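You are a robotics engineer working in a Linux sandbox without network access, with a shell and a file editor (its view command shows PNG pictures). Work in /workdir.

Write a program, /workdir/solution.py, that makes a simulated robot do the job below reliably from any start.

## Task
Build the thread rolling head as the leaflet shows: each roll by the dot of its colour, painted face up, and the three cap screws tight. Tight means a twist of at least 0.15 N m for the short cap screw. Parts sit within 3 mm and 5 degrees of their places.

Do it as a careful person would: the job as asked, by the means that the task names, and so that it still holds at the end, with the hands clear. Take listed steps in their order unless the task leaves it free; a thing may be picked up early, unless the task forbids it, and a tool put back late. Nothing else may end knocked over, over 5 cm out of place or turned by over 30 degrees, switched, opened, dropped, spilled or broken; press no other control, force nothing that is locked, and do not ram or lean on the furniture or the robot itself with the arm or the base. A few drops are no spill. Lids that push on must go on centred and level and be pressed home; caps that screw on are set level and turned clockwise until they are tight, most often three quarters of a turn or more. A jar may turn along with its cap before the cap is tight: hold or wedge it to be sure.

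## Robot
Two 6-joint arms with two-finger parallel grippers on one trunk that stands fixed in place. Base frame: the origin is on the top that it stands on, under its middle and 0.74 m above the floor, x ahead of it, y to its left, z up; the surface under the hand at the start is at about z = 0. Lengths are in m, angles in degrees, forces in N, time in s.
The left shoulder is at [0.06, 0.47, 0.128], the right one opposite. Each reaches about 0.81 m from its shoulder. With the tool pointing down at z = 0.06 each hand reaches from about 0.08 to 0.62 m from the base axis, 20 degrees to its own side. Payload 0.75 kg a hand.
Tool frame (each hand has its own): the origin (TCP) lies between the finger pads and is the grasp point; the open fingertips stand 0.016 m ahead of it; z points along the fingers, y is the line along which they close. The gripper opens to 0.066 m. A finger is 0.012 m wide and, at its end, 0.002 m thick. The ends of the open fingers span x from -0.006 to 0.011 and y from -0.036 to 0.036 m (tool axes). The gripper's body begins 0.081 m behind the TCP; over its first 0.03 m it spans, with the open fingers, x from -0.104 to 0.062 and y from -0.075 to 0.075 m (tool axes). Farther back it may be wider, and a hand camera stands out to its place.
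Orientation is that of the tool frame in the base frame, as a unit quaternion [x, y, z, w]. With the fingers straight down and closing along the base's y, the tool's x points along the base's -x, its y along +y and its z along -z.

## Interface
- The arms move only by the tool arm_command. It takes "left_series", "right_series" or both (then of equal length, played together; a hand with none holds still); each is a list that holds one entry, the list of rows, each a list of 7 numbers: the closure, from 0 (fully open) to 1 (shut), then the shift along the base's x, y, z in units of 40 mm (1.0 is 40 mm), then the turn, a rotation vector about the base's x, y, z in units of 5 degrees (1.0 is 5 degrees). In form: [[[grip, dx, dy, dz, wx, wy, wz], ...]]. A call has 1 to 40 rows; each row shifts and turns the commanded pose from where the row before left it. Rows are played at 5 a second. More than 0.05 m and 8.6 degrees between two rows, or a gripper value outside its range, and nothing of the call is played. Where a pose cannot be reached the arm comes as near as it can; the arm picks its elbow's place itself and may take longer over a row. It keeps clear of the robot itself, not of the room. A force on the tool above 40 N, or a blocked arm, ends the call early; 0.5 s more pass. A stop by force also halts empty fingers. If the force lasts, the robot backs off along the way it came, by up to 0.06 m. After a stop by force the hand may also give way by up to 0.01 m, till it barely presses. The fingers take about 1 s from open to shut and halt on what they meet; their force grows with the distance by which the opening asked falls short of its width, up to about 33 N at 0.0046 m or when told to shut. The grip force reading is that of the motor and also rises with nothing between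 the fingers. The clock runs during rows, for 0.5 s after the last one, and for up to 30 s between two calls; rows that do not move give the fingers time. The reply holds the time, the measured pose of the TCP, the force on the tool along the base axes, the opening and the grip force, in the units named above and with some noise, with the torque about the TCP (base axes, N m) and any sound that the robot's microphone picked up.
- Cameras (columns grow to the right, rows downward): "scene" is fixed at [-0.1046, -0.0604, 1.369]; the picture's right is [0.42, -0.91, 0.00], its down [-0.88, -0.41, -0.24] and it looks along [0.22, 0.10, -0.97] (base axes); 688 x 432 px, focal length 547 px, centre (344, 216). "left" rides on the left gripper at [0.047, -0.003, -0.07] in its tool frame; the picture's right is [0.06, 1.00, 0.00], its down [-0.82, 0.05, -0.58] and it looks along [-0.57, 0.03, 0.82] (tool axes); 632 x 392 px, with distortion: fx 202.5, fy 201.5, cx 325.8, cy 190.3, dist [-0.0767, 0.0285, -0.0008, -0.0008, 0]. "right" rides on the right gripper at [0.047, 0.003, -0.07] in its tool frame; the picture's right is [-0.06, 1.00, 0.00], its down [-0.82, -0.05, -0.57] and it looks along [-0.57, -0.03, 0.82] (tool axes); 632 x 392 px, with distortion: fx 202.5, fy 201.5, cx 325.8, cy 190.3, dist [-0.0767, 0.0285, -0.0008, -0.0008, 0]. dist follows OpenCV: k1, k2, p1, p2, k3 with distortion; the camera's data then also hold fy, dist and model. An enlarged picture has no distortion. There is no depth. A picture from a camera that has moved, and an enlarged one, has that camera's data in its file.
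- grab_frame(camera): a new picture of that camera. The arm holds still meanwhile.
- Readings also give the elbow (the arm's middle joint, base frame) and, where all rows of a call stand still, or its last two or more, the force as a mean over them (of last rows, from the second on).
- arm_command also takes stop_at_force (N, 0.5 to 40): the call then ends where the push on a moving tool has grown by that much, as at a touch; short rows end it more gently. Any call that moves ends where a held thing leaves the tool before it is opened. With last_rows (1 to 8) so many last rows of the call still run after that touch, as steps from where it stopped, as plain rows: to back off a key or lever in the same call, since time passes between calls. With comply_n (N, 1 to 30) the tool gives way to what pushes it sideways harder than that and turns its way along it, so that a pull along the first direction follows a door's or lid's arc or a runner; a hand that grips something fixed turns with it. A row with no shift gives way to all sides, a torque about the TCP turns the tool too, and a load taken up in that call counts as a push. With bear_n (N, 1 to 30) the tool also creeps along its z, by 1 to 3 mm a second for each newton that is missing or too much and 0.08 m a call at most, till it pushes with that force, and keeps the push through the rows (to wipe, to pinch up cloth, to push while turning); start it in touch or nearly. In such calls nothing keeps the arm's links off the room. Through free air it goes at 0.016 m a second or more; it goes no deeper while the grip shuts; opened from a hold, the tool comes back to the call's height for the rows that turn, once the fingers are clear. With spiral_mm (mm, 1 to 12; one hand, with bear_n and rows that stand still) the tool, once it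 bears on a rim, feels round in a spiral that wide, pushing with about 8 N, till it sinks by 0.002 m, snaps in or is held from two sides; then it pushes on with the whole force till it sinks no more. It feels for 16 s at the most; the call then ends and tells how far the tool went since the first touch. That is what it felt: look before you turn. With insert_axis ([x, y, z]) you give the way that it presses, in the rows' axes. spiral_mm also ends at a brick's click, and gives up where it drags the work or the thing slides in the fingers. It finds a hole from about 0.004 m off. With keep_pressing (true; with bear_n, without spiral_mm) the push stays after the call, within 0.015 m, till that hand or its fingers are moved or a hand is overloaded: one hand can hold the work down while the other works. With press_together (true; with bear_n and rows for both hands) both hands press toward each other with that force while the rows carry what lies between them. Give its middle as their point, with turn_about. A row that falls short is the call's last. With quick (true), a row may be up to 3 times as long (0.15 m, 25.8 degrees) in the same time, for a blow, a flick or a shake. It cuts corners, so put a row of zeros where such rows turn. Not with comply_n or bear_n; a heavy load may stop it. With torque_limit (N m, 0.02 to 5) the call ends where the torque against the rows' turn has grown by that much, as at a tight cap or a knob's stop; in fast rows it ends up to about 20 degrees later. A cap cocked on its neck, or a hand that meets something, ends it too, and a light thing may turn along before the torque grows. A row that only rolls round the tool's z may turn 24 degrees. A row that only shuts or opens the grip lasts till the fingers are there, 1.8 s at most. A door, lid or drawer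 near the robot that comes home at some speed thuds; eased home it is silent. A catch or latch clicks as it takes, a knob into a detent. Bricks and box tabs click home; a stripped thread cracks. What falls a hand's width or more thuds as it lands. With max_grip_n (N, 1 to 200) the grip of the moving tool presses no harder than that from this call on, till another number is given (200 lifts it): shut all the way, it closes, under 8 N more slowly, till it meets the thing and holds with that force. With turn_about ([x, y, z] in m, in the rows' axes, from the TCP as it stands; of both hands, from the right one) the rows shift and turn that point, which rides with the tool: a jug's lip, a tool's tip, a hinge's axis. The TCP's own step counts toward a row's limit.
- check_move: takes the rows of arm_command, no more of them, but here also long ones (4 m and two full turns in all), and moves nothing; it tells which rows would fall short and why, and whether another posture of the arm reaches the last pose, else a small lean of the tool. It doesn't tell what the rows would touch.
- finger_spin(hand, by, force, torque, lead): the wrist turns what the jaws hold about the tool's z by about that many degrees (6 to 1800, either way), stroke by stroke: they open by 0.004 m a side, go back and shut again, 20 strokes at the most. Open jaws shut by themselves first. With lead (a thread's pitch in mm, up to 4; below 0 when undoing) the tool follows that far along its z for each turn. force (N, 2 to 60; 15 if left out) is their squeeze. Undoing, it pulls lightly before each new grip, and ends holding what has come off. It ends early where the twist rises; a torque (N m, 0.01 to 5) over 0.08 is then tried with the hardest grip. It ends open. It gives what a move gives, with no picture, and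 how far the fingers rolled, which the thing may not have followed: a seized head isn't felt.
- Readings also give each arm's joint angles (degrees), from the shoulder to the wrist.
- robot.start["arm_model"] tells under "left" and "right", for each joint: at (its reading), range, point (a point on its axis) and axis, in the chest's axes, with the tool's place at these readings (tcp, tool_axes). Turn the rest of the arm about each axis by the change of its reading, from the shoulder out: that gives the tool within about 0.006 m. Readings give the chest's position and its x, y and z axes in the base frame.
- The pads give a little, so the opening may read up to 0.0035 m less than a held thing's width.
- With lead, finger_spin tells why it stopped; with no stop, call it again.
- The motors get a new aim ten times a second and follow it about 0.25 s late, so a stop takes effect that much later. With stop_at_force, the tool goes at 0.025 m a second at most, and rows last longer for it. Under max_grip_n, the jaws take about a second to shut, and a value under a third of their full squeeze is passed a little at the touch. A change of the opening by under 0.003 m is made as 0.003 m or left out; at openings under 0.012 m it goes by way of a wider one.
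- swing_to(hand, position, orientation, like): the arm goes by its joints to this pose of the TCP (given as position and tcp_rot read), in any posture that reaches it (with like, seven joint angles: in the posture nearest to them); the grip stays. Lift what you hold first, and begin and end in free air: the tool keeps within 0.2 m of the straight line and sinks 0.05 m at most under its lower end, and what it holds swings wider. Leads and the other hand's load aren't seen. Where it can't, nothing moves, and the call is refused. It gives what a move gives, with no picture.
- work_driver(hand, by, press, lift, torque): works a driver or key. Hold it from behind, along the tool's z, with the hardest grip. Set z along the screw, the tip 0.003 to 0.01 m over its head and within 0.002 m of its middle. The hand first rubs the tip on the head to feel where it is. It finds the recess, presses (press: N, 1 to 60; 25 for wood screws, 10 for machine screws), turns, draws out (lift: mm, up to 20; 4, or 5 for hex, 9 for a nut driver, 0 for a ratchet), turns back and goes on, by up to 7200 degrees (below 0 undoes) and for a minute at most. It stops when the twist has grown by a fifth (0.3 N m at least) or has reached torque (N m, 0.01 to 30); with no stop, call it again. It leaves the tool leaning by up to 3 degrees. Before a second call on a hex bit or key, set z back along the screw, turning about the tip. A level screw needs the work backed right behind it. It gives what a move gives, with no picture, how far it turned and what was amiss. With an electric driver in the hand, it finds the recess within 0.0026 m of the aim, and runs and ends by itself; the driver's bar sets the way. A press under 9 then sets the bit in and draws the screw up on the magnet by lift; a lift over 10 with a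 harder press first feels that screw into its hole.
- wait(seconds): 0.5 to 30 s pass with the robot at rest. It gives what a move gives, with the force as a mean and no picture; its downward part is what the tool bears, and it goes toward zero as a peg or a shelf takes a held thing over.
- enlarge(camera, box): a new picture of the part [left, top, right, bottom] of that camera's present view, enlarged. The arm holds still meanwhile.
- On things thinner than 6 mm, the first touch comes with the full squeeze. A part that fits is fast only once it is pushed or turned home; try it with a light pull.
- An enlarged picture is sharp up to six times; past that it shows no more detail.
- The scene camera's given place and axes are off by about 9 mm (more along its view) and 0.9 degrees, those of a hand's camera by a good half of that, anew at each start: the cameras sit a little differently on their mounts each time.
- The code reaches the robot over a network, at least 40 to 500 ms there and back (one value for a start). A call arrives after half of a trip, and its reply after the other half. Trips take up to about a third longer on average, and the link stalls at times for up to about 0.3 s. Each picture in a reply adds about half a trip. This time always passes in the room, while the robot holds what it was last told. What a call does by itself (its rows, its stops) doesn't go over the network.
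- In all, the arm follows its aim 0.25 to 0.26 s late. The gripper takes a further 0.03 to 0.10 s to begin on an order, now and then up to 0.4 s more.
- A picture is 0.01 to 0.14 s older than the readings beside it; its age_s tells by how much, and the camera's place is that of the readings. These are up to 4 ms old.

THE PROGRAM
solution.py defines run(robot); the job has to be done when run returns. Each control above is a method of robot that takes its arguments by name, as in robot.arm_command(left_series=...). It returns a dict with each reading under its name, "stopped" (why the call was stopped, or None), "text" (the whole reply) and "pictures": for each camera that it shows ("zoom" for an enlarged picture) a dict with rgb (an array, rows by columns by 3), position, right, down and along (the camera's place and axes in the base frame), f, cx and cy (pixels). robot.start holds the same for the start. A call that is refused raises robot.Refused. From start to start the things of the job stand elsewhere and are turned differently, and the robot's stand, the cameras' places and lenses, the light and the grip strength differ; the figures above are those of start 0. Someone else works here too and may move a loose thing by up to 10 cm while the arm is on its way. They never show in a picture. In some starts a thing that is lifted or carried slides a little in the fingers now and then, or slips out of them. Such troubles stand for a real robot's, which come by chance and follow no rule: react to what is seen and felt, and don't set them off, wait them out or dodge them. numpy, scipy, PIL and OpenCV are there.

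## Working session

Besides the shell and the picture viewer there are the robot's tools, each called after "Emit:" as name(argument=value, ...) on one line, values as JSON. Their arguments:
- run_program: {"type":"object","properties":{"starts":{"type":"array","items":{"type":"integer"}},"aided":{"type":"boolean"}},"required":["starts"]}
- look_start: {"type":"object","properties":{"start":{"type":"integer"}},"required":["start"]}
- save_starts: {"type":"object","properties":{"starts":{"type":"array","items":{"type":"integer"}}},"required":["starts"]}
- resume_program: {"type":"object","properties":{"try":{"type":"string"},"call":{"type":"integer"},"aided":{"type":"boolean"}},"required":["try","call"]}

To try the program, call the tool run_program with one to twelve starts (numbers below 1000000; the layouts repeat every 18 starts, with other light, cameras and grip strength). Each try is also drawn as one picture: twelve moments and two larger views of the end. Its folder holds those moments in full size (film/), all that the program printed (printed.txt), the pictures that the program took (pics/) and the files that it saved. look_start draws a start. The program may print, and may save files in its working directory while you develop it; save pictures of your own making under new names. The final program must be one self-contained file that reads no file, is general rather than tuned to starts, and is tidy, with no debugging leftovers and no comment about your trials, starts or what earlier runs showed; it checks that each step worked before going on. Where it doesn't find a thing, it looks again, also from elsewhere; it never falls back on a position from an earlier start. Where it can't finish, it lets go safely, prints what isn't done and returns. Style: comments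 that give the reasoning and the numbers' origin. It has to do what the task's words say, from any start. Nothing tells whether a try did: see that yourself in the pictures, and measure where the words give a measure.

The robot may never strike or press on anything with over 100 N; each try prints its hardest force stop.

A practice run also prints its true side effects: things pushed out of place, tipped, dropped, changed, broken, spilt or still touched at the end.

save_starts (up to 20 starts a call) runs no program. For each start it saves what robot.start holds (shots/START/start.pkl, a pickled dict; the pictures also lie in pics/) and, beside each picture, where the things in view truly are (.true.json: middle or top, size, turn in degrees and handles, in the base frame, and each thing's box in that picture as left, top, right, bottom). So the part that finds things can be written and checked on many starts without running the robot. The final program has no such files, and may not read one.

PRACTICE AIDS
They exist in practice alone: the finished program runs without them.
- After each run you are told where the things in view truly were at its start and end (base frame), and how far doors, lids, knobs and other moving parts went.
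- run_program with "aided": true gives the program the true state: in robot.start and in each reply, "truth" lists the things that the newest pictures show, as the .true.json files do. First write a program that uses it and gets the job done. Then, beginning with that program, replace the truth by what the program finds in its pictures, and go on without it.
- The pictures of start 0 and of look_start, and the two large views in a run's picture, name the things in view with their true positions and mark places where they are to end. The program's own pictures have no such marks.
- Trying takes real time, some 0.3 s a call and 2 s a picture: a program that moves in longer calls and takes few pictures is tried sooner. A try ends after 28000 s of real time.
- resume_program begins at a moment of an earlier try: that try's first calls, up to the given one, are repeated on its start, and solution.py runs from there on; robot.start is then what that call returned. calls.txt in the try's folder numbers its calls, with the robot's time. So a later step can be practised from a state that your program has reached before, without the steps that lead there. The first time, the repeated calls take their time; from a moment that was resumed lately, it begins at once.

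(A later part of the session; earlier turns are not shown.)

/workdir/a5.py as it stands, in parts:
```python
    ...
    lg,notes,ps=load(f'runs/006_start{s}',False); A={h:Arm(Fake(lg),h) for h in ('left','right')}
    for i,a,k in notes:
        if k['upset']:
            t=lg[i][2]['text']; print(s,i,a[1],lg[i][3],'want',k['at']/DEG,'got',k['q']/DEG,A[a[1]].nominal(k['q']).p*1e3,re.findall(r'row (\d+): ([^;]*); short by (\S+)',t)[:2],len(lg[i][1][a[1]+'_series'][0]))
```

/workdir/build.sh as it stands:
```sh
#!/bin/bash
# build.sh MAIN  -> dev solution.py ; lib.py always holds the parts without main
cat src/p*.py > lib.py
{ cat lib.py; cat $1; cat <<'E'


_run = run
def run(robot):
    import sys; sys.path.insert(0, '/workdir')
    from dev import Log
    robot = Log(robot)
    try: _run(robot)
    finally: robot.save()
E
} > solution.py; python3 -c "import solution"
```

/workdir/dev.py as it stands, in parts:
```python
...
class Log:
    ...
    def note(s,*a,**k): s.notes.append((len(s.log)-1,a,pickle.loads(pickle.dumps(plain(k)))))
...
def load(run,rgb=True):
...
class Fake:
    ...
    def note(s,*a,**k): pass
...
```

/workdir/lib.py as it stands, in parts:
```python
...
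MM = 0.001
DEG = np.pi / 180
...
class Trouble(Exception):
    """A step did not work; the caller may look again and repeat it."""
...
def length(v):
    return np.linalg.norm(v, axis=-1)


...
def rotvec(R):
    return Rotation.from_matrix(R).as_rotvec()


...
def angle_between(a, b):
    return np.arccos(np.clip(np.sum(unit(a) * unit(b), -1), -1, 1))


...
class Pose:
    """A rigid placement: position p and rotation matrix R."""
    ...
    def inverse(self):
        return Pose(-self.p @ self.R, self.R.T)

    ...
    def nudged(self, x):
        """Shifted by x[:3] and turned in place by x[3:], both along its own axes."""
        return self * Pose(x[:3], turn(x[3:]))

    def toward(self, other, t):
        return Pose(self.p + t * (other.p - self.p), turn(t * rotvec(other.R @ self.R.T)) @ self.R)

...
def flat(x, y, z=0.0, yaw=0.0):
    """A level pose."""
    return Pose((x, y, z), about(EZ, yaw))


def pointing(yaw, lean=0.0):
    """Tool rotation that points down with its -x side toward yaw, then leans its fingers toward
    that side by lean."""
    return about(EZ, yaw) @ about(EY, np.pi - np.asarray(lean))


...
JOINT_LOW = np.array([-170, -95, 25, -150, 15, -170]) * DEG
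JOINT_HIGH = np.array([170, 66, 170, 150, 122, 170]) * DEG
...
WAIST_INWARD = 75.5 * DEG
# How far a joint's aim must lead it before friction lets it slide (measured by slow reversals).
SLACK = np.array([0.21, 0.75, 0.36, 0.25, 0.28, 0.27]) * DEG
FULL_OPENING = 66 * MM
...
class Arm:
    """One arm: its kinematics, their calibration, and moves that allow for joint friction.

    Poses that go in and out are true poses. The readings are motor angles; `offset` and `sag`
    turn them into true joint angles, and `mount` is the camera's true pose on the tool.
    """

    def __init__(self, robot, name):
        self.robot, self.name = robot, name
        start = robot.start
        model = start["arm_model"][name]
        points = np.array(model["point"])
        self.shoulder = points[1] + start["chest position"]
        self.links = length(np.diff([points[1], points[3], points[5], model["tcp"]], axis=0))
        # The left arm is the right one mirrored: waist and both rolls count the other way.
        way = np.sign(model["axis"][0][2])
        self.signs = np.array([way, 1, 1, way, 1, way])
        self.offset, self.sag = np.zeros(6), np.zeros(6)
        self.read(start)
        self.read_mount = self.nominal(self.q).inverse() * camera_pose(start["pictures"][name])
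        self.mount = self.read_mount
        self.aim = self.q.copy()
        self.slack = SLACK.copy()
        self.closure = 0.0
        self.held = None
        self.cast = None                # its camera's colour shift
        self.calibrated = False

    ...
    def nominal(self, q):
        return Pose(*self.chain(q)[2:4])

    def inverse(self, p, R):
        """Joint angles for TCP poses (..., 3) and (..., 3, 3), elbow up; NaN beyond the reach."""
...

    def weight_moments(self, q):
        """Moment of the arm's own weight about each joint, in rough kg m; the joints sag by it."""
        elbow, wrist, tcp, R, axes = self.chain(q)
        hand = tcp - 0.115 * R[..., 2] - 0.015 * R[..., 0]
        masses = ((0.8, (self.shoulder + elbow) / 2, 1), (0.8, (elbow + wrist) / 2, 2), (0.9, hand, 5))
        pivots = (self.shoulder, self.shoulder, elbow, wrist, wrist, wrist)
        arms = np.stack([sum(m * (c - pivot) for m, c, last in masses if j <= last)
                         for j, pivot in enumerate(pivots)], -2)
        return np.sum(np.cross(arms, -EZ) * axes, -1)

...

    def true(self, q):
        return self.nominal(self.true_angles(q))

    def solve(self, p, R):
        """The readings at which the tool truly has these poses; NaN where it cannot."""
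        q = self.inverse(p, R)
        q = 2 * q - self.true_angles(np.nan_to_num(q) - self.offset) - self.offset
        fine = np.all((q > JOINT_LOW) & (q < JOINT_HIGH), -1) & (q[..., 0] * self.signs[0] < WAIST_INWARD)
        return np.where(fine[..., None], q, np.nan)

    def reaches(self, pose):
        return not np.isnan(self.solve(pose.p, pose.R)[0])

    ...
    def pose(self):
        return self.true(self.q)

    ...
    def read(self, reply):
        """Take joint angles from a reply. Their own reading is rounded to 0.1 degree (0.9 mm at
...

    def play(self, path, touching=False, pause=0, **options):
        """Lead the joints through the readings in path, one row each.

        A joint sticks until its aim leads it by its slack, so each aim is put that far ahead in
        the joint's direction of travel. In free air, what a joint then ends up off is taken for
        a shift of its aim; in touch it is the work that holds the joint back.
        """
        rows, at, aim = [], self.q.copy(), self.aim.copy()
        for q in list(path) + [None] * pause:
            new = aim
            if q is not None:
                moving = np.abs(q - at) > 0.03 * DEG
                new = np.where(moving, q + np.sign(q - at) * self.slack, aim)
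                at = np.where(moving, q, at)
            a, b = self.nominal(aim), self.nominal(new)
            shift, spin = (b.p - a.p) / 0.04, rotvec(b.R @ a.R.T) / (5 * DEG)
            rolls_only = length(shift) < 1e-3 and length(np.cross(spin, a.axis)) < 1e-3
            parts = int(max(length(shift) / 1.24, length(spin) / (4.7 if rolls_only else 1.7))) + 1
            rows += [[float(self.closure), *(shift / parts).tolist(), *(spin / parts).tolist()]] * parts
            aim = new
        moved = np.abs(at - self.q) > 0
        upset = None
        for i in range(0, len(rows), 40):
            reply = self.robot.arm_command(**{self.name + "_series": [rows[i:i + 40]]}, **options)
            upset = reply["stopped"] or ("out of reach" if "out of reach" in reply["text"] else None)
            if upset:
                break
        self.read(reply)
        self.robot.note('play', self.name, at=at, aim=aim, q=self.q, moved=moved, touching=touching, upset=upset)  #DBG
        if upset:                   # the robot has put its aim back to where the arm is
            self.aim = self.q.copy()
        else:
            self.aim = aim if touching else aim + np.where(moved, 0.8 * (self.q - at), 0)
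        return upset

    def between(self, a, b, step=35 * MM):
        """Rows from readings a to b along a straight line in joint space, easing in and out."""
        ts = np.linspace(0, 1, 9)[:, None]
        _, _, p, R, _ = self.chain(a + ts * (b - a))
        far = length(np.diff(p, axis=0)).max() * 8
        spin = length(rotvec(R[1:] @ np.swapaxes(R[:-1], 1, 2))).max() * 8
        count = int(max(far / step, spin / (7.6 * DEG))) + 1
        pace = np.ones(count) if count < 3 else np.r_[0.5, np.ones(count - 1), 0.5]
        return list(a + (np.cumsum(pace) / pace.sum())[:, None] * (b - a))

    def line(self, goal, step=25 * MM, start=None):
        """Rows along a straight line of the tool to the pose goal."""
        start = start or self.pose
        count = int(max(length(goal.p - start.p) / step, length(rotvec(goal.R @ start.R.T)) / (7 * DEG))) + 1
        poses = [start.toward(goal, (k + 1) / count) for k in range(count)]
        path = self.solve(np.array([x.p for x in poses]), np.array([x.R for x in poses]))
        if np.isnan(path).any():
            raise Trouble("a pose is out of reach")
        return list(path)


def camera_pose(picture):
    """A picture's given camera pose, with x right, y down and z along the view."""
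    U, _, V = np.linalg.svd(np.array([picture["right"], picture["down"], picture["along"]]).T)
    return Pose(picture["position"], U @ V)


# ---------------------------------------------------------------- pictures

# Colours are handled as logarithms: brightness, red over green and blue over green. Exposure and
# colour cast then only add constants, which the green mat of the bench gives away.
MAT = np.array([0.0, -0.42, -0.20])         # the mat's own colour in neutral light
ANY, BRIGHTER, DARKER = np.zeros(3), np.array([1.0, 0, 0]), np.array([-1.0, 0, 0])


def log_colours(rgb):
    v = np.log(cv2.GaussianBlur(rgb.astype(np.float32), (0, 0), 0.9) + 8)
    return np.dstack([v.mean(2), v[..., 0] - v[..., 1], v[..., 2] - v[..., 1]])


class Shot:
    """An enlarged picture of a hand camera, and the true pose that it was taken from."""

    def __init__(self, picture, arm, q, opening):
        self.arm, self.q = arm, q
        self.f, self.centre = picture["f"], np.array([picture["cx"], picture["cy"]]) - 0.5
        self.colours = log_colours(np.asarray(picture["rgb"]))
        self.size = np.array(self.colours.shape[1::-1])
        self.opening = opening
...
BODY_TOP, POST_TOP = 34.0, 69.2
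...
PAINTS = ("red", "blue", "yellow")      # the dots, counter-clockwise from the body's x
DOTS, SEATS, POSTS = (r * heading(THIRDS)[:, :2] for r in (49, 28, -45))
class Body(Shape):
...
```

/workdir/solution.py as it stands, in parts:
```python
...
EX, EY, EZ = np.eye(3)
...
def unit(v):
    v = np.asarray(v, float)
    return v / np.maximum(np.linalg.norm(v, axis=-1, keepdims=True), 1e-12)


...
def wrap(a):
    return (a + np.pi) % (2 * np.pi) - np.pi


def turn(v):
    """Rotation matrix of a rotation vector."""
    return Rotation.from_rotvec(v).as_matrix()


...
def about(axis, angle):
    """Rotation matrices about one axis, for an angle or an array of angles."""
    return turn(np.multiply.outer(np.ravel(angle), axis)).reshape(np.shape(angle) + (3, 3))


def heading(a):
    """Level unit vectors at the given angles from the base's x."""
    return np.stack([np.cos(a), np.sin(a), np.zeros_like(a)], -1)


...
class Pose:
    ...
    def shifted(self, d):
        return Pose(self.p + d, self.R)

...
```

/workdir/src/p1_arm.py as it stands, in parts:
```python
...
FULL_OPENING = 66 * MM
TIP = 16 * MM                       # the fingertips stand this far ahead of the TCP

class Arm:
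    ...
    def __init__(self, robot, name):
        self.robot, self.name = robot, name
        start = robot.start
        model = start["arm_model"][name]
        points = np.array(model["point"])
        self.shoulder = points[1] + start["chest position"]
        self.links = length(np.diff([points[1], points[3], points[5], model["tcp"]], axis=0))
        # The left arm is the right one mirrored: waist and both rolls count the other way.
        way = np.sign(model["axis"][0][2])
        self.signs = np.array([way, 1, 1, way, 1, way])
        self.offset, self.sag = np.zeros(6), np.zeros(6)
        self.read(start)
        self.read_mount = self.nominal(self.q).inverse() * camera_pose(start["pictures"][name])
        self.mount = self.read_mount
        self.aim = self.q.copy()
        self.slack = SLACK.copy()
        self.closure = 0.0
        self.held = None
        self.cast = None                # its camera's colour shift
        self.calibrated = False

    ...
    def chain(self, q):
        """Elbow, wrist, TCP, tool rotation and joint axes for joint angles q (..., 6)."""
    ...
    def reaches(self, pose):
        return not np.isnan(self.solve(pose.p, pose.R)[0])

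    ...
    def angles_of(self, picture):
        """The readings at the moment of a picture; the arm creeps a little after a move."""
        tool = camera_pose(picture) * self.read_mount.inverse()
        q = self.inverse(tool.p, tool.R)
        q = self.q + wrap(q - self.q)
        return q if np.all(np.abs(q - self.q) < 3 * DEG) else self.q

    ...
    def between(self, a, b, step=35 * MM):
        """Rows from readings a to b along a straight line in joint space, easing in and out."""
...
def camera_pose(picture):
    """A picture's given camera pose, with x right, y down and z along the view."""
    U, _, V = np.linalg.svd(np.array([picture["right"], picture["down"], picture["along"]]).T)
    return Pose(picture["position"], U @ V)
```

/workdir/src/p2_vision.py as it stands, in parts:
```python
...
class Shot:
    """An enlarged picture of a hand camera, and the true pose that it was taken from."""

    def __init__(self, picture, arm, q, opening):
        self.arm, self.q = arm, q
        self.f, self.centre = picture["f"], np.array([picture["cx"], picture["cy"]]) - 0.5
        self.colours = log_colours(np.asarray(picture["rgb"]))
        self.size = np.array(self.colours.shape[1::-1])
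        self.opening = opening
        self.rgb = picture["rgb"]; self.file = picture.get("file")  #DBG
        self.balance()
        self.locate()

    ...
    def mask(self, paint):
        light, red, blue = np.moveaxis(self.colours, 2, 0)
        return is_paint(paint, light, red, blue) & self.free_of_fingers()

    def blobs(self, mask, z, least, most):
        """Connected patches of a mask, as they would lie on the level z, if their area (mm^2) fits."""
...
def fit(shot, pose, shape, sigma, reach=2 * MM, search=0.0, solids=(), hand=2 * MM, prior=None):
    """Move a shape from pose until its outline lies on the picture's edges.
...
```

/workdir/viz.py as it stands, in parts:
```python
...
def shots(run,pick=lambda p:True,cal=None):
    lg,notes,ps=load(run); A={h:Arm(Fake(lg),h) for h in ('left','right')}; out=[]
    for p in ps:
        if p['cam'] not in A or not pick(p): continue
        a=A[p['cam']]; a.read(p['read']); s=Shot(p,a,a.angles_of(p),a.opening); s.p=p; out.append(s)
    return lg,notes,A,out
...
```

View /workdir/v/a.png

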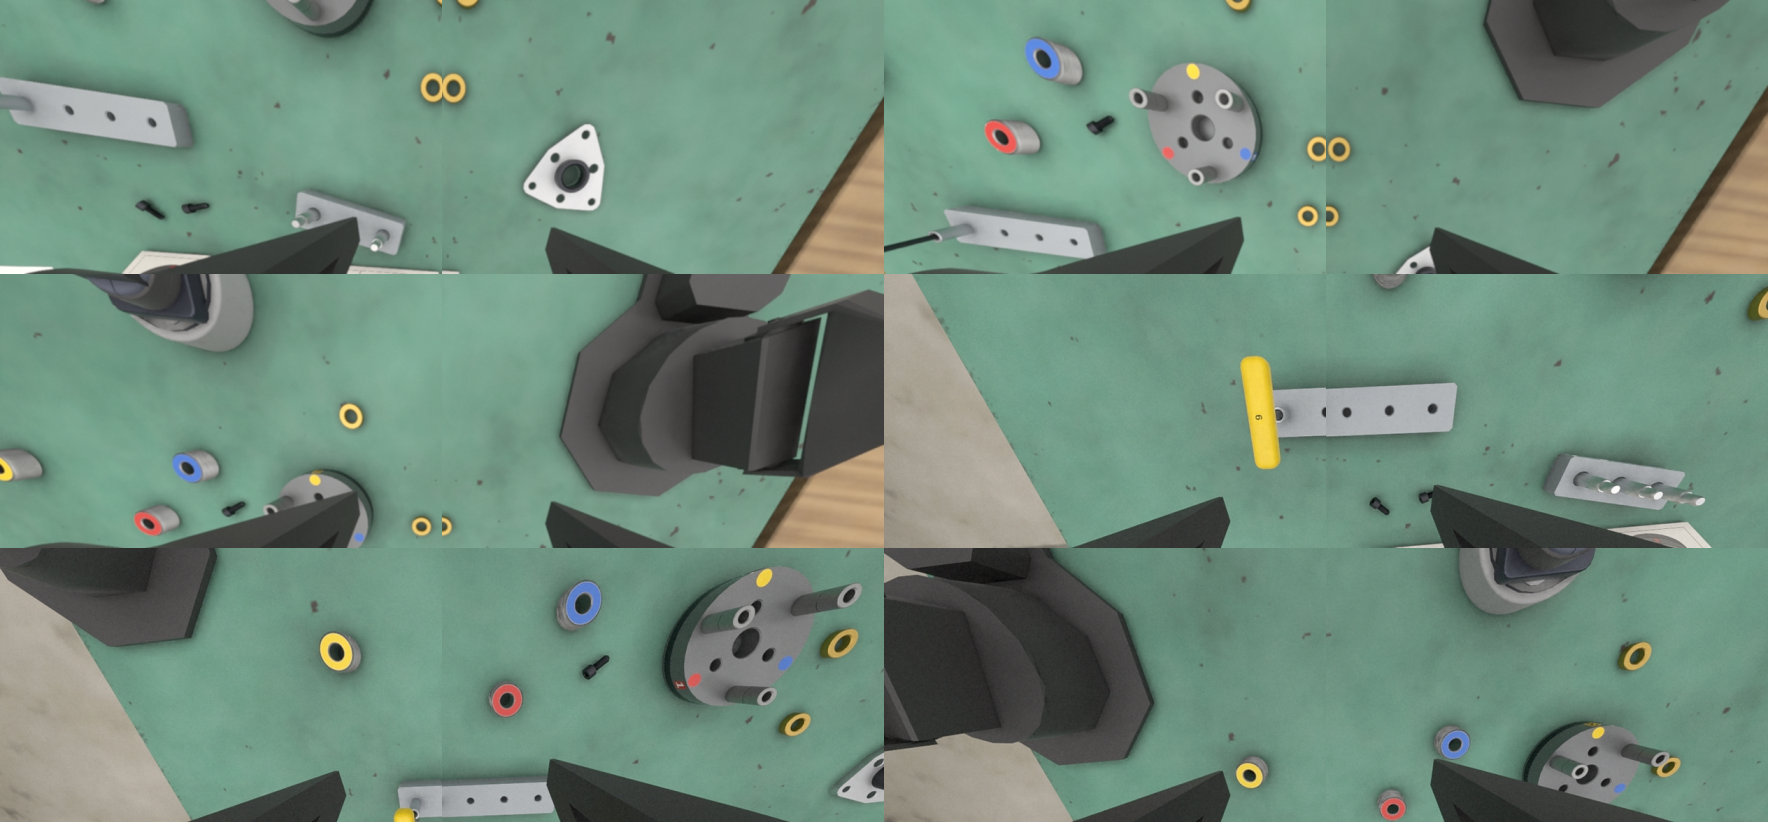

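```bash
cd /workdir && python3 - <<'E'
import re
s=open('src/p1_arm.py').read()
a=s.index('    def weight_moments'); b=s.index('    def reaches')
s=s[:a]+'''    def true(self, q):
        return self.nominal(q + self.offset)

    def solve(self, p, R):
        """The readings at which the tool truly has these poses; NaN where it cannot."""
        q = self.inverse(p, R) - self.offset
        fine = np.all((q > JOINT_LOW) & (q < JOINT_HIGH), -1) & (q[..., 0] * self.signs[0] < WAIST_INWARD)
        return np.where(fine[..., None], q, np.nan)

'''+s[b:]
s=s.replace("self.offset, self.sag = np.zeros(6), np.zeros(6)","self.offset = np.zeros(6)")
s=s.replace("""The readings are motor angles; `offset` and `sag`
    turn them into""","""The readings are motor angles; `offset`
    turns them into""")
s=s.replace("""        self.slack = SLACK.copy()
""","""        self.slack = SLACK.copy()
        self.doubt = np.array([np.diag([DEG, 0.4 * s])**2 for s in SLACK])     # of aim and slack
""")
s=s.replace("SLACK = np.array([0.21, 0.75, 0.36, 0.25, 0.28, 0.27]) * DEG","SLACK = np.array([0.15, 0.45, 0.3, 0.18, 0.22, 0.12]) * DEG")
a=s.index('    def play('); b=s.index('    def between')
s=s[:a]+'''    def play(self, path, touching=False, pause=0, **options):
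        """Lead the joints through the readings in path, one row each.

        A joint sticks until its aim leads it by its slack, so each aim is put that far ahead in
        the joint's direction of travel. Returns why the robot stopped early, or None.
        """
        rows, at, aim, way = [], self.q.copy(), self.aim.copy(), np.zeros(6)
        for q in list(path) + [None] * pause:
            new = aim
            if q is not None:
                moving = np.abs(q - at) > 0.01 * DEG
                way = np.where(moving, np.sign(q - at), way)
                new = np.where(moving, q + way * self.slack, aim)
                at = np.where(moving, q, at)
            a, b = self.nominal(aim), self.nominal(new)
            shift, spin = (b.p - a.p) / 0.04, rotvec(b.R @ a.R.T) / (5 * DEG)
            parts = int(max(length(shift) / 1.24, length(spin) / 1.7)) + 1
            rows += [[float(self.closure), *(shift / parts).tolist(), *(spin / parts).tolist()]] * parts
            aim = new
        travel = np.abs(at - self.q).max()
        for i in range(0, len(rows), 40):
            reply = self.robot.arm_command(**{self.name + "_series": [rows[i:i + 40]]}, **options)
            upset = reply["stopped"] or ("out of reach" if "out of reach" in reply["text"] else None)
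            if upset:
                break
        before = self.q  #DBG
        self.read(reply)
        self.robot.note('play', self.name, at=at, aim=aim, q=self.q, before=before, way=way, slack=self.slack, touching=touching, upset=upset)  #DBG
        self.aim = aim
        if upset:
            self.lose_aim()
        elif not touching:          # in touch it is the work that holds a joint back
            self.learn(self.q - at, way, travel)
        return upset

    def lose_aim(self):
        """After a stop, or one of its own skills, the robot aims about where the arm is."""
        self.aim = self.q.copy()
        self.doubt[:, 0, 0] += DEG**2

    def learn(self, miss, way, travel):
        """A Kalman filter per joint: what it ends up off is put down to its aim (which shifts with
        the arm's weight) or to its slack. Both change with the posture, so travel adds doubt."""
        far = min(travel / (40 * DEG), 1)
        drift = np.array([np.diag([(0.03 + 0.5 * far) * DEG, (0.03 + 0.25 * far) * s])**2 for s in SLACK])
        self.doubt += drift
        for j in np.flatnonzero(way):
            effect = np.array([1, -way[j]])
            spread = self.doubt[j] @ effect
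            gain = spread / (effect @ spread + ((0.06 + 0.3 * far) * DEG)**2)
            self.aim[j] += gain[0] * miss[j]
            self.slack[j] = np.clip(self.slack[j] + gain[1] * miss[j], 0, 3 * SLACK[j])
            self.doubt[j] -= np.outer(gain, spread)

'''+s[b:]
a=s.index('    def line('); b=s.index('def camera_pose')
s=s[:a]+'''    def line(self, goal, step=25 * MM, start=None):
        """Rows along a straight line of the tool to the pose goal."""
        start = start or self.pose
        count = int(max(length(goal.p - start.p) / step, length(rotvec(goal.R @ start.R.T)) / (7 * DEG))) + 1
        poses = [start.toward(goal, (k + 1) / count) for k in range(count)]
        path = self.solve(np.array([x.p for x in poses]), np.array([x.R for x in poses]))
        if np.isnan(path).any():
            raise Trouble("a pose is out of reach")
        return list(path)

    def ease_to(self, goal, point=np.zeros(3), step=10 * MM, touching=False, mode=2):
        """A slow straight move that is exact for a point of the tool frame.

        Every joint that moves stops about 0.1 degree off, so wrist joints that are nearly right
        stay as they are, and the three big joints make up for them.
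        """
        path = np.array(self.line(goal, step))
        idle = (np.abs(path - self.q).max(0) < 0.5 * DEG) & (np.arange(6) > 2)
        for q in path:
            place = self.true(q)(point)
            q[idle] = self.q[idle]
            now = self.true(q)(point)
            rates = np.array([self.true(q + 1e-5 * e)(point) - now for e in np.eye(6)[:3]]) / 1e-5
            q[:3] += np.linalg.solve(rates.T, place - now)
        if np.abs(path[:, 0] - self.q[0]).max() < 0.03 * DEG:
            path[:, 0] = self.q[0]
        path = [self.q, *path]
        if mode >= 1:
            path.insert(-1, 0.25 * path[-2] + 0.75 * path[-1])
        if mode >= 2:
            path.insert(1, self.q + np.clip(path[1] - self.q, -0.011 * DEG, 0.011 * DEG))
        return self.play(path[1:], touching)

    def off_by(self, goal, point=np.zeros(3)):
        return self.pose(point) - goal(point)


'''+s[b:]
open('src/p1_arm.py','w').write(s)
E
cat > a10.py <<'E'
# how many views does the calibration need?
from viz import *
np.set_printoptions(precision=2,suppress=True,linewidth=200)
D=pickle.load(open('v/cal2.pkl','rb')); rng=np.random.default_rng(0)
def cal(A,V):
    def res(x):
        M=A.read_mount.nudged(x[6:12]); B=flat(x[12],x[13],0,x[14]); o=[]
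        for v in V:
            P=A.nominal(v[0]+x[:6])*M*Pose(v[1],v[2]); o+=[(P([0,0,.04])-B([0,0,.04]))/(.25*MM),rotvec(P.R@B.R.T)/(.12*DEG)]
        return np.r_[np.ravel(o),x[:6]/(np.array([.01,.6,.6,2.5,2,2.5])*DEG),x[6:9]/[.003,.003,.007],x[9:12]/(.5*DEG)]
    P=A.nominal(V[0][0])*A.read_mount*Pose(V[0][1],V[0][2]); x0=np.zeros(15); x0[12:]=P.p[0],P.p[1],P.yaw
    return least_squares(res,x0,x_scale=.01).x
for n in (4,6,8):
  E=[]
  for (st,h),V in D.items():
    lg,_=pickle.load(open(f'runs/006_start{st}/log.pkl','rb')); A=Arm(Fake(lg),h); x=cal(A,V)
    for k in range(4):
        y=cal(A,[V[i] for i in rng.choice(len(V),n,replace=False)])
        look=A.nominal(np.array([-.8,.2,1.3,0,1.6,.3])); q1=A.inverse(look.p*[1,1,0]+[0,0,.07],pointing(0)); q2=A.inverse(look.p*[1,1,0]+[0,0,.02],pointing(0))
        rel=lambda x:((A.nominal(q1+x[:6])*A.read_mount.nudged(x[6:12])).inverse()*A.nominal(q2+x[:6]))
        a,b=rel(x),rel(y); d=a.inverse()*b
        E.append(np.r_[d.p/MM,angle_between(A.nominal(q2+x[:6]).axis,A.nominal(q2+y[:6]).axis)/DEG,(A.nominal(q2+x[:6]).p-A.nominal(q2+y[:6]).p)[2]/MM])
  print(n,np.sqrt(np.mean(np.square(E),0)),np.abs(E).max(0))
E
cat src/p*.py > lib.py; python3 a10.py; python3 - <<'E'
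import json,glob,numpy as np
for st in range(18):
    names={}
    for f in glob.glob(f'/workdir/shots/{st}/**/*.true.json',recursive=True):
        j=json.load(open(f)); j=j if isinstance(j,list) else j.get('things',j)
        for t in j: names[t['name'],tuple(np.round(t['centre'],2))]=t
    T=list(names.values())
    print(st,'body',[t['centre'][:2] for t in T if 'body' in t['name']],'sp',[t['tilt'] for t in T if 'roll spindle' in t['name']],'screws',[(t['centre'][:2],t['tilt']) for t in T if 'cap screw' in t['name']])
E
```

```text
4 [0.33 0.3  0.65 0.09 0.51] [0.92 0.87 2.06 0.21 1.29]
6 [0.2  0.14 0.4  0.06 0.31] [0.67 0.28 0.96 0.13 0.86]
8 [0.1  0.09 0.16 0.04 0.13] [0.29 0.21 0.42 0.11 0.37]
0 body [[0.316, 0.064]] sp [0, 0, 0] screws [([0.412, -0.061], 0), ([0.426, -0.103], 0), ([0.333, -0.179], 81)]
1 body [[0.201, 0.254]] sp [0, 0, 0] screws [([0.446, 0.04], 81), ([0.364, -0.007], 80), ([0.46, -0.143], 81)]
2 body [[0.176, 0.084]] sp [0, 0, 0] screws [([0.174, -0.128], 80), ([0.279, -0.097], 80), ([0.319, -0.146], 81)]
3 body [[0.156, 0.161]] sp [0, 0, 0] screws [([0.359, 0.101], 80), ([0.436, -0.03], 0), ([0.41, -0.177], 80)]
4 body [[0.22, 0.111]] sp [0, 0, 0] screws [([0.227, -0.017], 80), ([0.467, -0.073], 81), ([0.479, -0.135], 81)]
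5 body [[0.161, 0.07]] sp [0, 0, 0] screws [([0.263, -0.059], 81), ([0.362, -0.01], 80), ([0.378, -0.151], 80)]
6 body [[0.292, 0.064]] sp [0, 0, 0] screws [([0.427, -0.014], 81), ([0.37, -0.108], 0), ([0.535, -0.08], 81)]
7 body [[0.139, 0.272]] sp [0, 0, 0] screws [([0.197, -0.121], 81), ([0.383, -0.189], 81), ([0.247, -0.248], 81)]
8 body [[0.375, 0.054]] sp [0, 0, 0] screws [([0.244, -0.078], 80), ([0.293, -0.155], 80)]
9 body [[0.261, -0.01]] sp [0, 0, 0] screws [([0.202, -0.109], 81), ([0.36, -0.121], 80), ([0.314, -0.228], 81)]
10 body [[0.256, 0.09]] sp [0, 0, 0] screws [([0.36, 0.076], 81), ([0.306, -0.204], 80), ([0.229, -0.171], 81)]
11 body [[0.152, 0.111]] sp [0, 0, 0] screws [([0.312, -0.02], 81), ([0.449, -0.06], 81), ([0.204, -0.117], 80)]
12 body [[0.265, 0.076]] sp [0, 0, 0] screws [([0.448, -0.004], 81), ([0.387, -0.1], 0), ([0.461, -0.156], 81)]
13 body [[0.244, 0.086]] sp [0, 0, 0] screws [([0.462, -0.071], 81), ([0.432, -0.018], 81), ([0.448, -0.241], 81)]
14 body [[0.266, 0.051]] sp [0, 0, 0] screws [([0.426, 0.126], 81), ([0.38, 0.028], 81), ([0.493, -0.022], 81)]
15 body [[0.213, 0.103]] sp [0, 0, 0] screws [([0.391, 0.002], 81), ([0.209, -0.135], 81), ([0.37, -0.152], 0)]
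16 body [[0.253, 0.061]] sp [0, 0, 0] screws [([0.357, 0.003], 81), ([0.442, -0.043], 81), ([0.205, -0.113], 81)]
17 body [[0.265, 0.064]] sp [0, 0, 0] screws [([0.385, 0.023], 81), ([0.471, -0.116], 81), ([0.457, -0.161], 81)]
```

```bash
cd /workdir && python3 - <<'E'
s=open('src/p1_arm.py').read()
s=s.replace("""        self.read_mount = self.nominal(self.q).inverse() * camera_pose(start["pictures"][name])
""","""        self.lens = start["pictures"][name]
        self.read_mount = self.nominal(self.q).inverse() * camera_pose(self.lens)
""")
s=s.replace('''    def off_by(self, goal, point=np.zeros(3)):
        return self.pose(point) - goal(point)
''','''    def off_by(self, goal, point=np.zeros(3)):
        return self.pose(point) - goal(point)

    # ---- its camera

    def shoot(self, box):
        """An enlarged picture of the box (left, top, right, bottom), moved to fit the view."""
        box, size = np.reshape(box, (2, 2)), np.array(VIEW)
        box = box - np.minimum(box[0], 0) - np.maximum(box[1] - size, 0)
        reply = self.robot.enlarge(camera=self.name, box=np.clip(box, 0, size).astype(int).ravel().tolist())
        return Shot(reply["pictures"]["zoom"], self)

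    def shoot_at(self, points, margin):
        """An enlarged picture that holds the points with a margin around them."""
        v = (self.pose * self.mount).inverse()(np.atleast_2d(points))
        depth = np.maximum(v[:, 2:], 0.03)
        xy = np.clip(v[:, :2] / depth, -1.8, 1.8)
        r2 = np.sum(xy**2, 1, keepdims=True)
        k1, k2 = self.lens["dist"][:2]
        pixels = xy * (1 + k1 * r2 + k2 * r2**2) * self.lens["f"] + (self.lens["cx"], self.lens["cy"])
        pad = self.lens["f"] * margin / depth
        low, high = (pixels - pad).min(0), (pixels + pad).max(0)
        half = np.array(VIEW) / 2 * np.clip(((high - low) / VIEW).max(), 1 / 6, 1)  # sharp up to six times
        return self.shoot([(low + high) / 2 - half, (low + high) / 2 + half])
''')
s=s.replace("TIP = 16 * MM ","VIEW = (632, 392)                   # a hand camera's picture, in pixels\nTIP = 16 * MM ")
open('src/p1_arm.py','w').write(s)
s=open('src/p2_vision.py').read()
s=s.replace("""    def __init__(self, picture, arm, q, opening):
        self.arm, self.q = arm, q
""","""    def __init__(self, picture, arm):
        self.arm, self.q, self.opening = arm, arm.angles_of(picture), arm.opening
""").replace("        self.opening = opening\n","")
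open('src/p2_vision.py','w').write(s)
s=open('viz.py').read()
s=s.replace("s=Shot(p,a,a.angles_of(p),a.opening)","s=Shot(p,a)")
s=s.replace("out=[]\n    for p in ps:","""out=[]
    for i,a,k in notes:
        if a[0]=='cal': A[a[1]].offset=k['offset']; A[a[1]].mount=Pose(*k['mount'][1:]); A[a[1]].calibrated=True
    for p in ps:""")
open('viz.py','w').write(s)
E
cat > m_col.py <<'E'
import itertools
body=Body()
def find_body(shot):
    dots=[[b for b in shot.blobs(shot.mask(p),BODY_TOP*MM,50,200)] for p in PAINTS]; best=None
    for i,j in ((0,1),(1,2),(2,0)):
        for a,b in itertools.product(dots[i],dots[j]):
            d=b.centre-a.centre; m=(DOTS[j]-DOTS[i])*MM
            if abs(length(d)/length(m)-1)>.17: continue
            R=about(EZ,np.arctan2(d[1],d[0])-np.arctan2(m[1],m[0]))
            pose=Pose((a.centre+b.centre)/2-R@np.r_[(DOTS[i]+DOTS[j])/2,BODY_TOP]*MM,R)
            top=pose([0,0,BODY_TOP*MM]); pose=pose.shifted((top-shot.camera.p)*(length(m)/length(d)-1))
            f=fit(shot,pose,body,[.02]*3+[.1]*3,reach=5*MM,hand=8*MM); f=fit(shot,f.pose,body,[.02]*3+[.1]*3,reach=1.5*MM,hand=8*MM)
            if best is None or f.support>best.support: best=f
    return best if best and best.support>.45 else None
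def go(A,pose):
    q=A.solve(pose.p,pose.R); assert not np.isnan(q[0]),pose.p
    u=A.play(A.between(A.q,q))
    if u: print('upset',u)
CORN=np.array([[0,0,.016],[-.104,0,-.08],[.06,.075,-.08],[.06,-.075,-.08],[0,0,-.2]])
def safe(A,q,zmin=.14):
    _,w,p,Rs,_=A.chain(q); pts=p[...,None,:]+CORN@np.swapaxes(Rs,-1,-2)
    return (pts[...,2].min(-1)>zmin)&(pts[...,0].max(-1)<.5)&(pts[...,0].min(-1)>.06)
def gosafe(A,q):
    if not safe(A,A.q+np.linspace(0,1,12)[:,None]*(q-A.q),.13).all():
        s=-A.signs[0]; go(A,Pose([.27,s*.15,.28],pointing(0)))
    u=A.play(A.between(A.q,q))
    if u: print('upset',u)
LOOK=unit([-.15,0,1])
def views(A,B,n=8):
    yaw,az,tilt,d=[x.ravel() for x in np.meshgrid(np.arange(12)*30*DEG,np.arange(8)*45*DEG,np.array([12,27,42])*DEG,[.17,.24,.32,.42])]
    R=turn(heading(az)*tilt[:,None])@pointing(yaw)@about(EY,8.5*DEG)
    p=B-d[:,None]*(R@LOOK)-R@A.mount.p; q=A.solve(p,R); ok=~np.isnan(q[:,0]); q,d=q[ok],d[ok]
    ok=safe(A,q)&(np.abs(q[:,3])<75*DEG)&(q[:,4]>25*DEG)&(np.abs(q[:,5])<140*DEG); q,d=q[ok],d[ok]
    F=q*[1,1,1,1,1,.5]; far=np.ones(len(q)); out=[]
    for k in range(n):
        i=np.argmax(far/d**.7); out.append(q[i]); far=np.minimum(far,length(F-F[i])) if k else length(F-F[i])
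    return sorted(out,key=lambda q:q[5])
def calibrate(A,V):
    def res(x):
        M=A.read_mount.nudged(x[6:12]); B=flat(x[12],x[13],0,x[14]); o=[]
        for q,rel in V:
            P=A.nominal(q+x[:6])*M*rel; o+=[(P([0,0,.04])-B([0,0,.04]))/(.25*MM),rotvec(P.R@B.R.T)/(.12*DEG)]
        return np.r_[np.ravel(o),x[:6]/(np.array([.01,.6,.6,2.5,2,2.5])*DEG),x[6:9]/[.003,.003,.007],x[9:12]/(.5*DEG)]
    P=A.nominal(V[0][0])*A.read_mount*V[0][1]; x0=np.zeros(15); x0[12:]=P.p[0],P.p[1],P.yaw
    r=least_squares(res,x0,x_scale=.01); r=least_squares(res,r.x,x_scale=.01,loss='soft_l1',f_scale=2); x=r.x
    A.offset,A.mount,A.calibrated=x[:6],A.read_mount.nudged(x[6:12]),True
    A.robot.say(A.name,len(V),'rms',np.sqrt(np.mean(r.fun[:6*len(V)]**2)))
    return flat(x[12],x[13],0,x[14])
def run(robot):
    T={}
    for t in robot.start['truth']: T[t['name'],tuple(np.round(t['centre'],2))]=t
    L,Rr=Arm(robot,'left'),Arm(robot,'right'); S=[]
    robot.tag='survey'; park=lambda A:go(A,Pose([.25,-A.signs[0]*.40,.26],pointing(0)))
    park(Rr)
    for A,ys in ((L,.27),(Rr,-.16)):
        for x,lean in ((.42,10),(.33,-8),(.19,-8)):
            go(A,Pose([x,ys,.26],pointing(0,lean*DEG)))
            S+=[A.shoot(b) for b in ([10,0,350,211],[290,0,630,211])]
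        park(A)
    B=max([f for f in map(find_body,S) if f],key=lambda f:f.support*f.seen).pose([0,0,.04]); got={}
    for A in (Rr,L):
        robot.tag='cal'; V=[]
        for q in views(A,B):
            gosafe(A,q); s=A.shoot_at(B,.085); f=find_body(s)
            if f: V.append((s.q,s.camera.inverse()*f.pose))
        got[A]=calibrate(A,V); park(A)
    def res(x):
        a,b=[Pose(A.shoulder*[1,1,0],about(EZ,w))*Pose(-A.shoulder*[1,1,0])*got[A] for A,w in zip((L,Rr),x)]
        return np.r_[(a.p-b.p)[:2]/(.5*MM),wrap(a.yaw-b.yaw)/(.1*DEG),x/DEG]
    r=least_squares(res,[0,0]); robot.say('waist',r.x/DEG,r.fun)
    for A,w in zip((L,Rr),r.x): A.offset[0]+=w; robot.note('cal',A.name,offset=A.offset,mount=A.mount)
    rng=np.random.default_rng(int(B[0]*1e3)); seen=set()
    for A in (Rr,L):
        for t in T.values():
            c=np.array(t['centre']); key=(t['name'].split()[-1],t['tilt']>9)
            if (c[1]<-.03)!=(A is Rr) or key in seen: continue
            seen.add(key); robot.tag='close '+t['name']
            for k in range(2):
                for _ in range(300):
                    R=pointing(rng.uniform(-2,2)+A.signs[0]*.8)@turn(rng.normal(0,.1+.4*k,3)*[1,1,0])
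                    pose=Pose(c-(.15+max(t['size'])*.5+rng.uniform(0,.04+_*.0005))*R@LOOK-R@A.mount.p,R); q=A.solve(pose.p,R)
                    if np.isnan(q[0]) or abs(q[3])>1.2 or q[4]<.5: continue
                    pts=pose(CORN)
                    if all(((length((pts-u['centre'])[:,:2])>.06+max(u['size'][:2])/2)|(pts[:,2]>u['foot_top_z'][1]+.03)).all() for u in T.values()) and pts[:,2].min()>.05 and pts[:,0].max()<.5: break
                else: continue
                up=pose.shifted([0,0,max(0,.16-pts[:,2].min())])
                if not A.reaches(up): continue
                go(A,up); go(A,pose); A.shoot_at(c,.012+max(t['size'])*.55); go(A,up)
        robot.tag='motion'
        for k in range(3):
            goal=Pose([rng.uniform(.25,.4),-A.signs[0]*rng.uniform(0.0,.2),.16],pointing(rng.uniform(-1,1)+A.signs[0]*.8,rng.choice([0,0,.5])))
            if not(A.reaches(goal) and A.reaches(goal.shifted([0,0,.06]))): continue
            go(A,goal.shifted([0,0,.06])); E=[A.off_by(goal.shifted([0,0,.06]))]; mode=int(rng.integers(3))
            for dz in (.025,.008,.003,.003,.003,-.006,-.012):
                A.ease_to(goal.shifted([0,0,dz]),mode=mode); E.append(A.off_by(goal.shifted([0,0,dz])))
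            robot.note('motion',A.name,mode=mode,E=np.array(E))
        park(A)
E
./build.sh m_col.py && python3 - <<'E'
from viz import *
import solution as S
lg,_=pickle.load(open('runs/006_start7/log.pkl','rb'))
np.set_printoptions(precision=0,suppress=True)
for B in ([.139,.272,.04],[.375,.054,.04],[.16,.07,.04]):
  for h in ('left','right'):
    A=S.Arm(Fake(lg),h); V=S.views(A,np.array(B)); print(h,[round(float(length((A.nominal(q)*A.mount).p-B)),2) for q in V]); print(np.array(V).T/DEG)
print(lg[0][2]['pictures']['left'])
E
```

```text
left [0.24, 0.24, 0.24, 0.32, 0.24, 0.24, 0.24, 0.24]
[[ -37.   20.  -62.   52.  -11.  -61.    0.  -63.]
 [ -53.  -67.  -10.  -32.   -3.  -52.  -66.   14.]
 [ 139.  150.  107.  139.  120.  137.  148.   88.]
 [ -16.  -35.   -2.  -27.  -30.   -6.  -35.   -5.]
 [  82.  102.   97.  116.   97.   76.   92.  113.]
 [-127. -107.  -63.   -9.   27.   59.  115.  119.]]
right [0.42, 0.32, 0.24, 0.32, 0.24, 0.42, 0.32, 0.32]
[[ 75.  74.  75.  72.  74.  69.  72.  75.]
 [ 18.  27.  41.  22.  35.   9.  17.  13.]
 [ 56.  59.  47.  71.  62.  76.  83.  91.]
 [ 13.  20.  19.  26.  26.  26.  31.  31.]
 [ 74.  61.  59.  51.  48.  60.  41.  32.]
 [ 13.  36.  37.  59.  59.  60.  83. 113.]]
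left [0.24, 0.24, 0.24, 0.24, 0.24, 0.24, 0.24, 0.24]
[[ -42.  -50.  -75.  -65.  -32.  -67.  -52.  -62.]
 [  37.   -7.   21.   -3.   11.   19.   43.   -6.]
 [  41.  115.   76.  110.   91.   73.   28.  115.]
 [ -15.   -5.   35.   26.  -35.   19.   -3.   19.]
 [ 105.   39.   80.   43.   66.   80.  111.   39.]
 [-136. -135.  -52.    8.   41.  111.  127.  136.]]
right [0.32, 0.24, 0.24, 0.24, 0.24, 0.24, 0.24, 0.24]
[[  73.   67.   49.   75.   49.   58.   42.   69.]
 [ -11.   34.   15.   14.   44.    6.   22.   29.]
 [ 122.   49.   85.   91.   29.  104.   77.   58.]
 [ -43.  -12.   24.  -36.   16.   -0.   32.  -19.]
 [  28.   83.   52.   48.   94.   30.   64.   78.]
 [-136. -112.  -80.  -24.   -9.   85.   91.  129.]]
left [0.24, 0.24, 0.24, 0.24, 0.24, 0.24, 0.24, 0.24]
[[ -37.  -72.  -71.  -43.  -42.  -71.  -72.  -73.]
 [  -7.   -6.   30.  -20.   14.  -26.   35.   -5.]
 [ 123.  103.   53.  134.   93.  131.   45.  102.]
 [ -49.   -3.   -4.  -48.  -39.  -10.   -7.   -5.]
 [  69.   71.  111.   52.   87.   41.  117.   72.]
 [-139. -100.  -73.  -14.   28.   53.  137.  137.]]
right [0.24, 0.24, 0.24, 0.24, 0.24, 0.32, 0.32, 0.24]
[[  59.   68.   68.   51.   70.   42.   63.   72.]
 [  13.   34.    3.   35.   28.   11.  -23.   14.]
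 [  89.   47.  102.   63.   57.   94.  133.   81.]
 [  36.   18.   23.   45.   12.   50.   44.   11.]
 [  66.   94.   46.   88.   87.   77.   30.   69.]
 [-130.  -50.   -5.   14.   70.  122.  123.  129.]]
{'position': array([0., 0., 0.]), 'right': array([-0.,  1.,  0.]), 'down': array([1., 0., 1.]), 'along': array([ 1.,  0., -1.]), 'f': 202.5, 'cx': 325.8, 'cy': 190.3, 'fy': 201.5, 'dist': array([-0.,  0., -0., -0.,  0.]), 'model': 'radial', 'age_s': 0.027}
```

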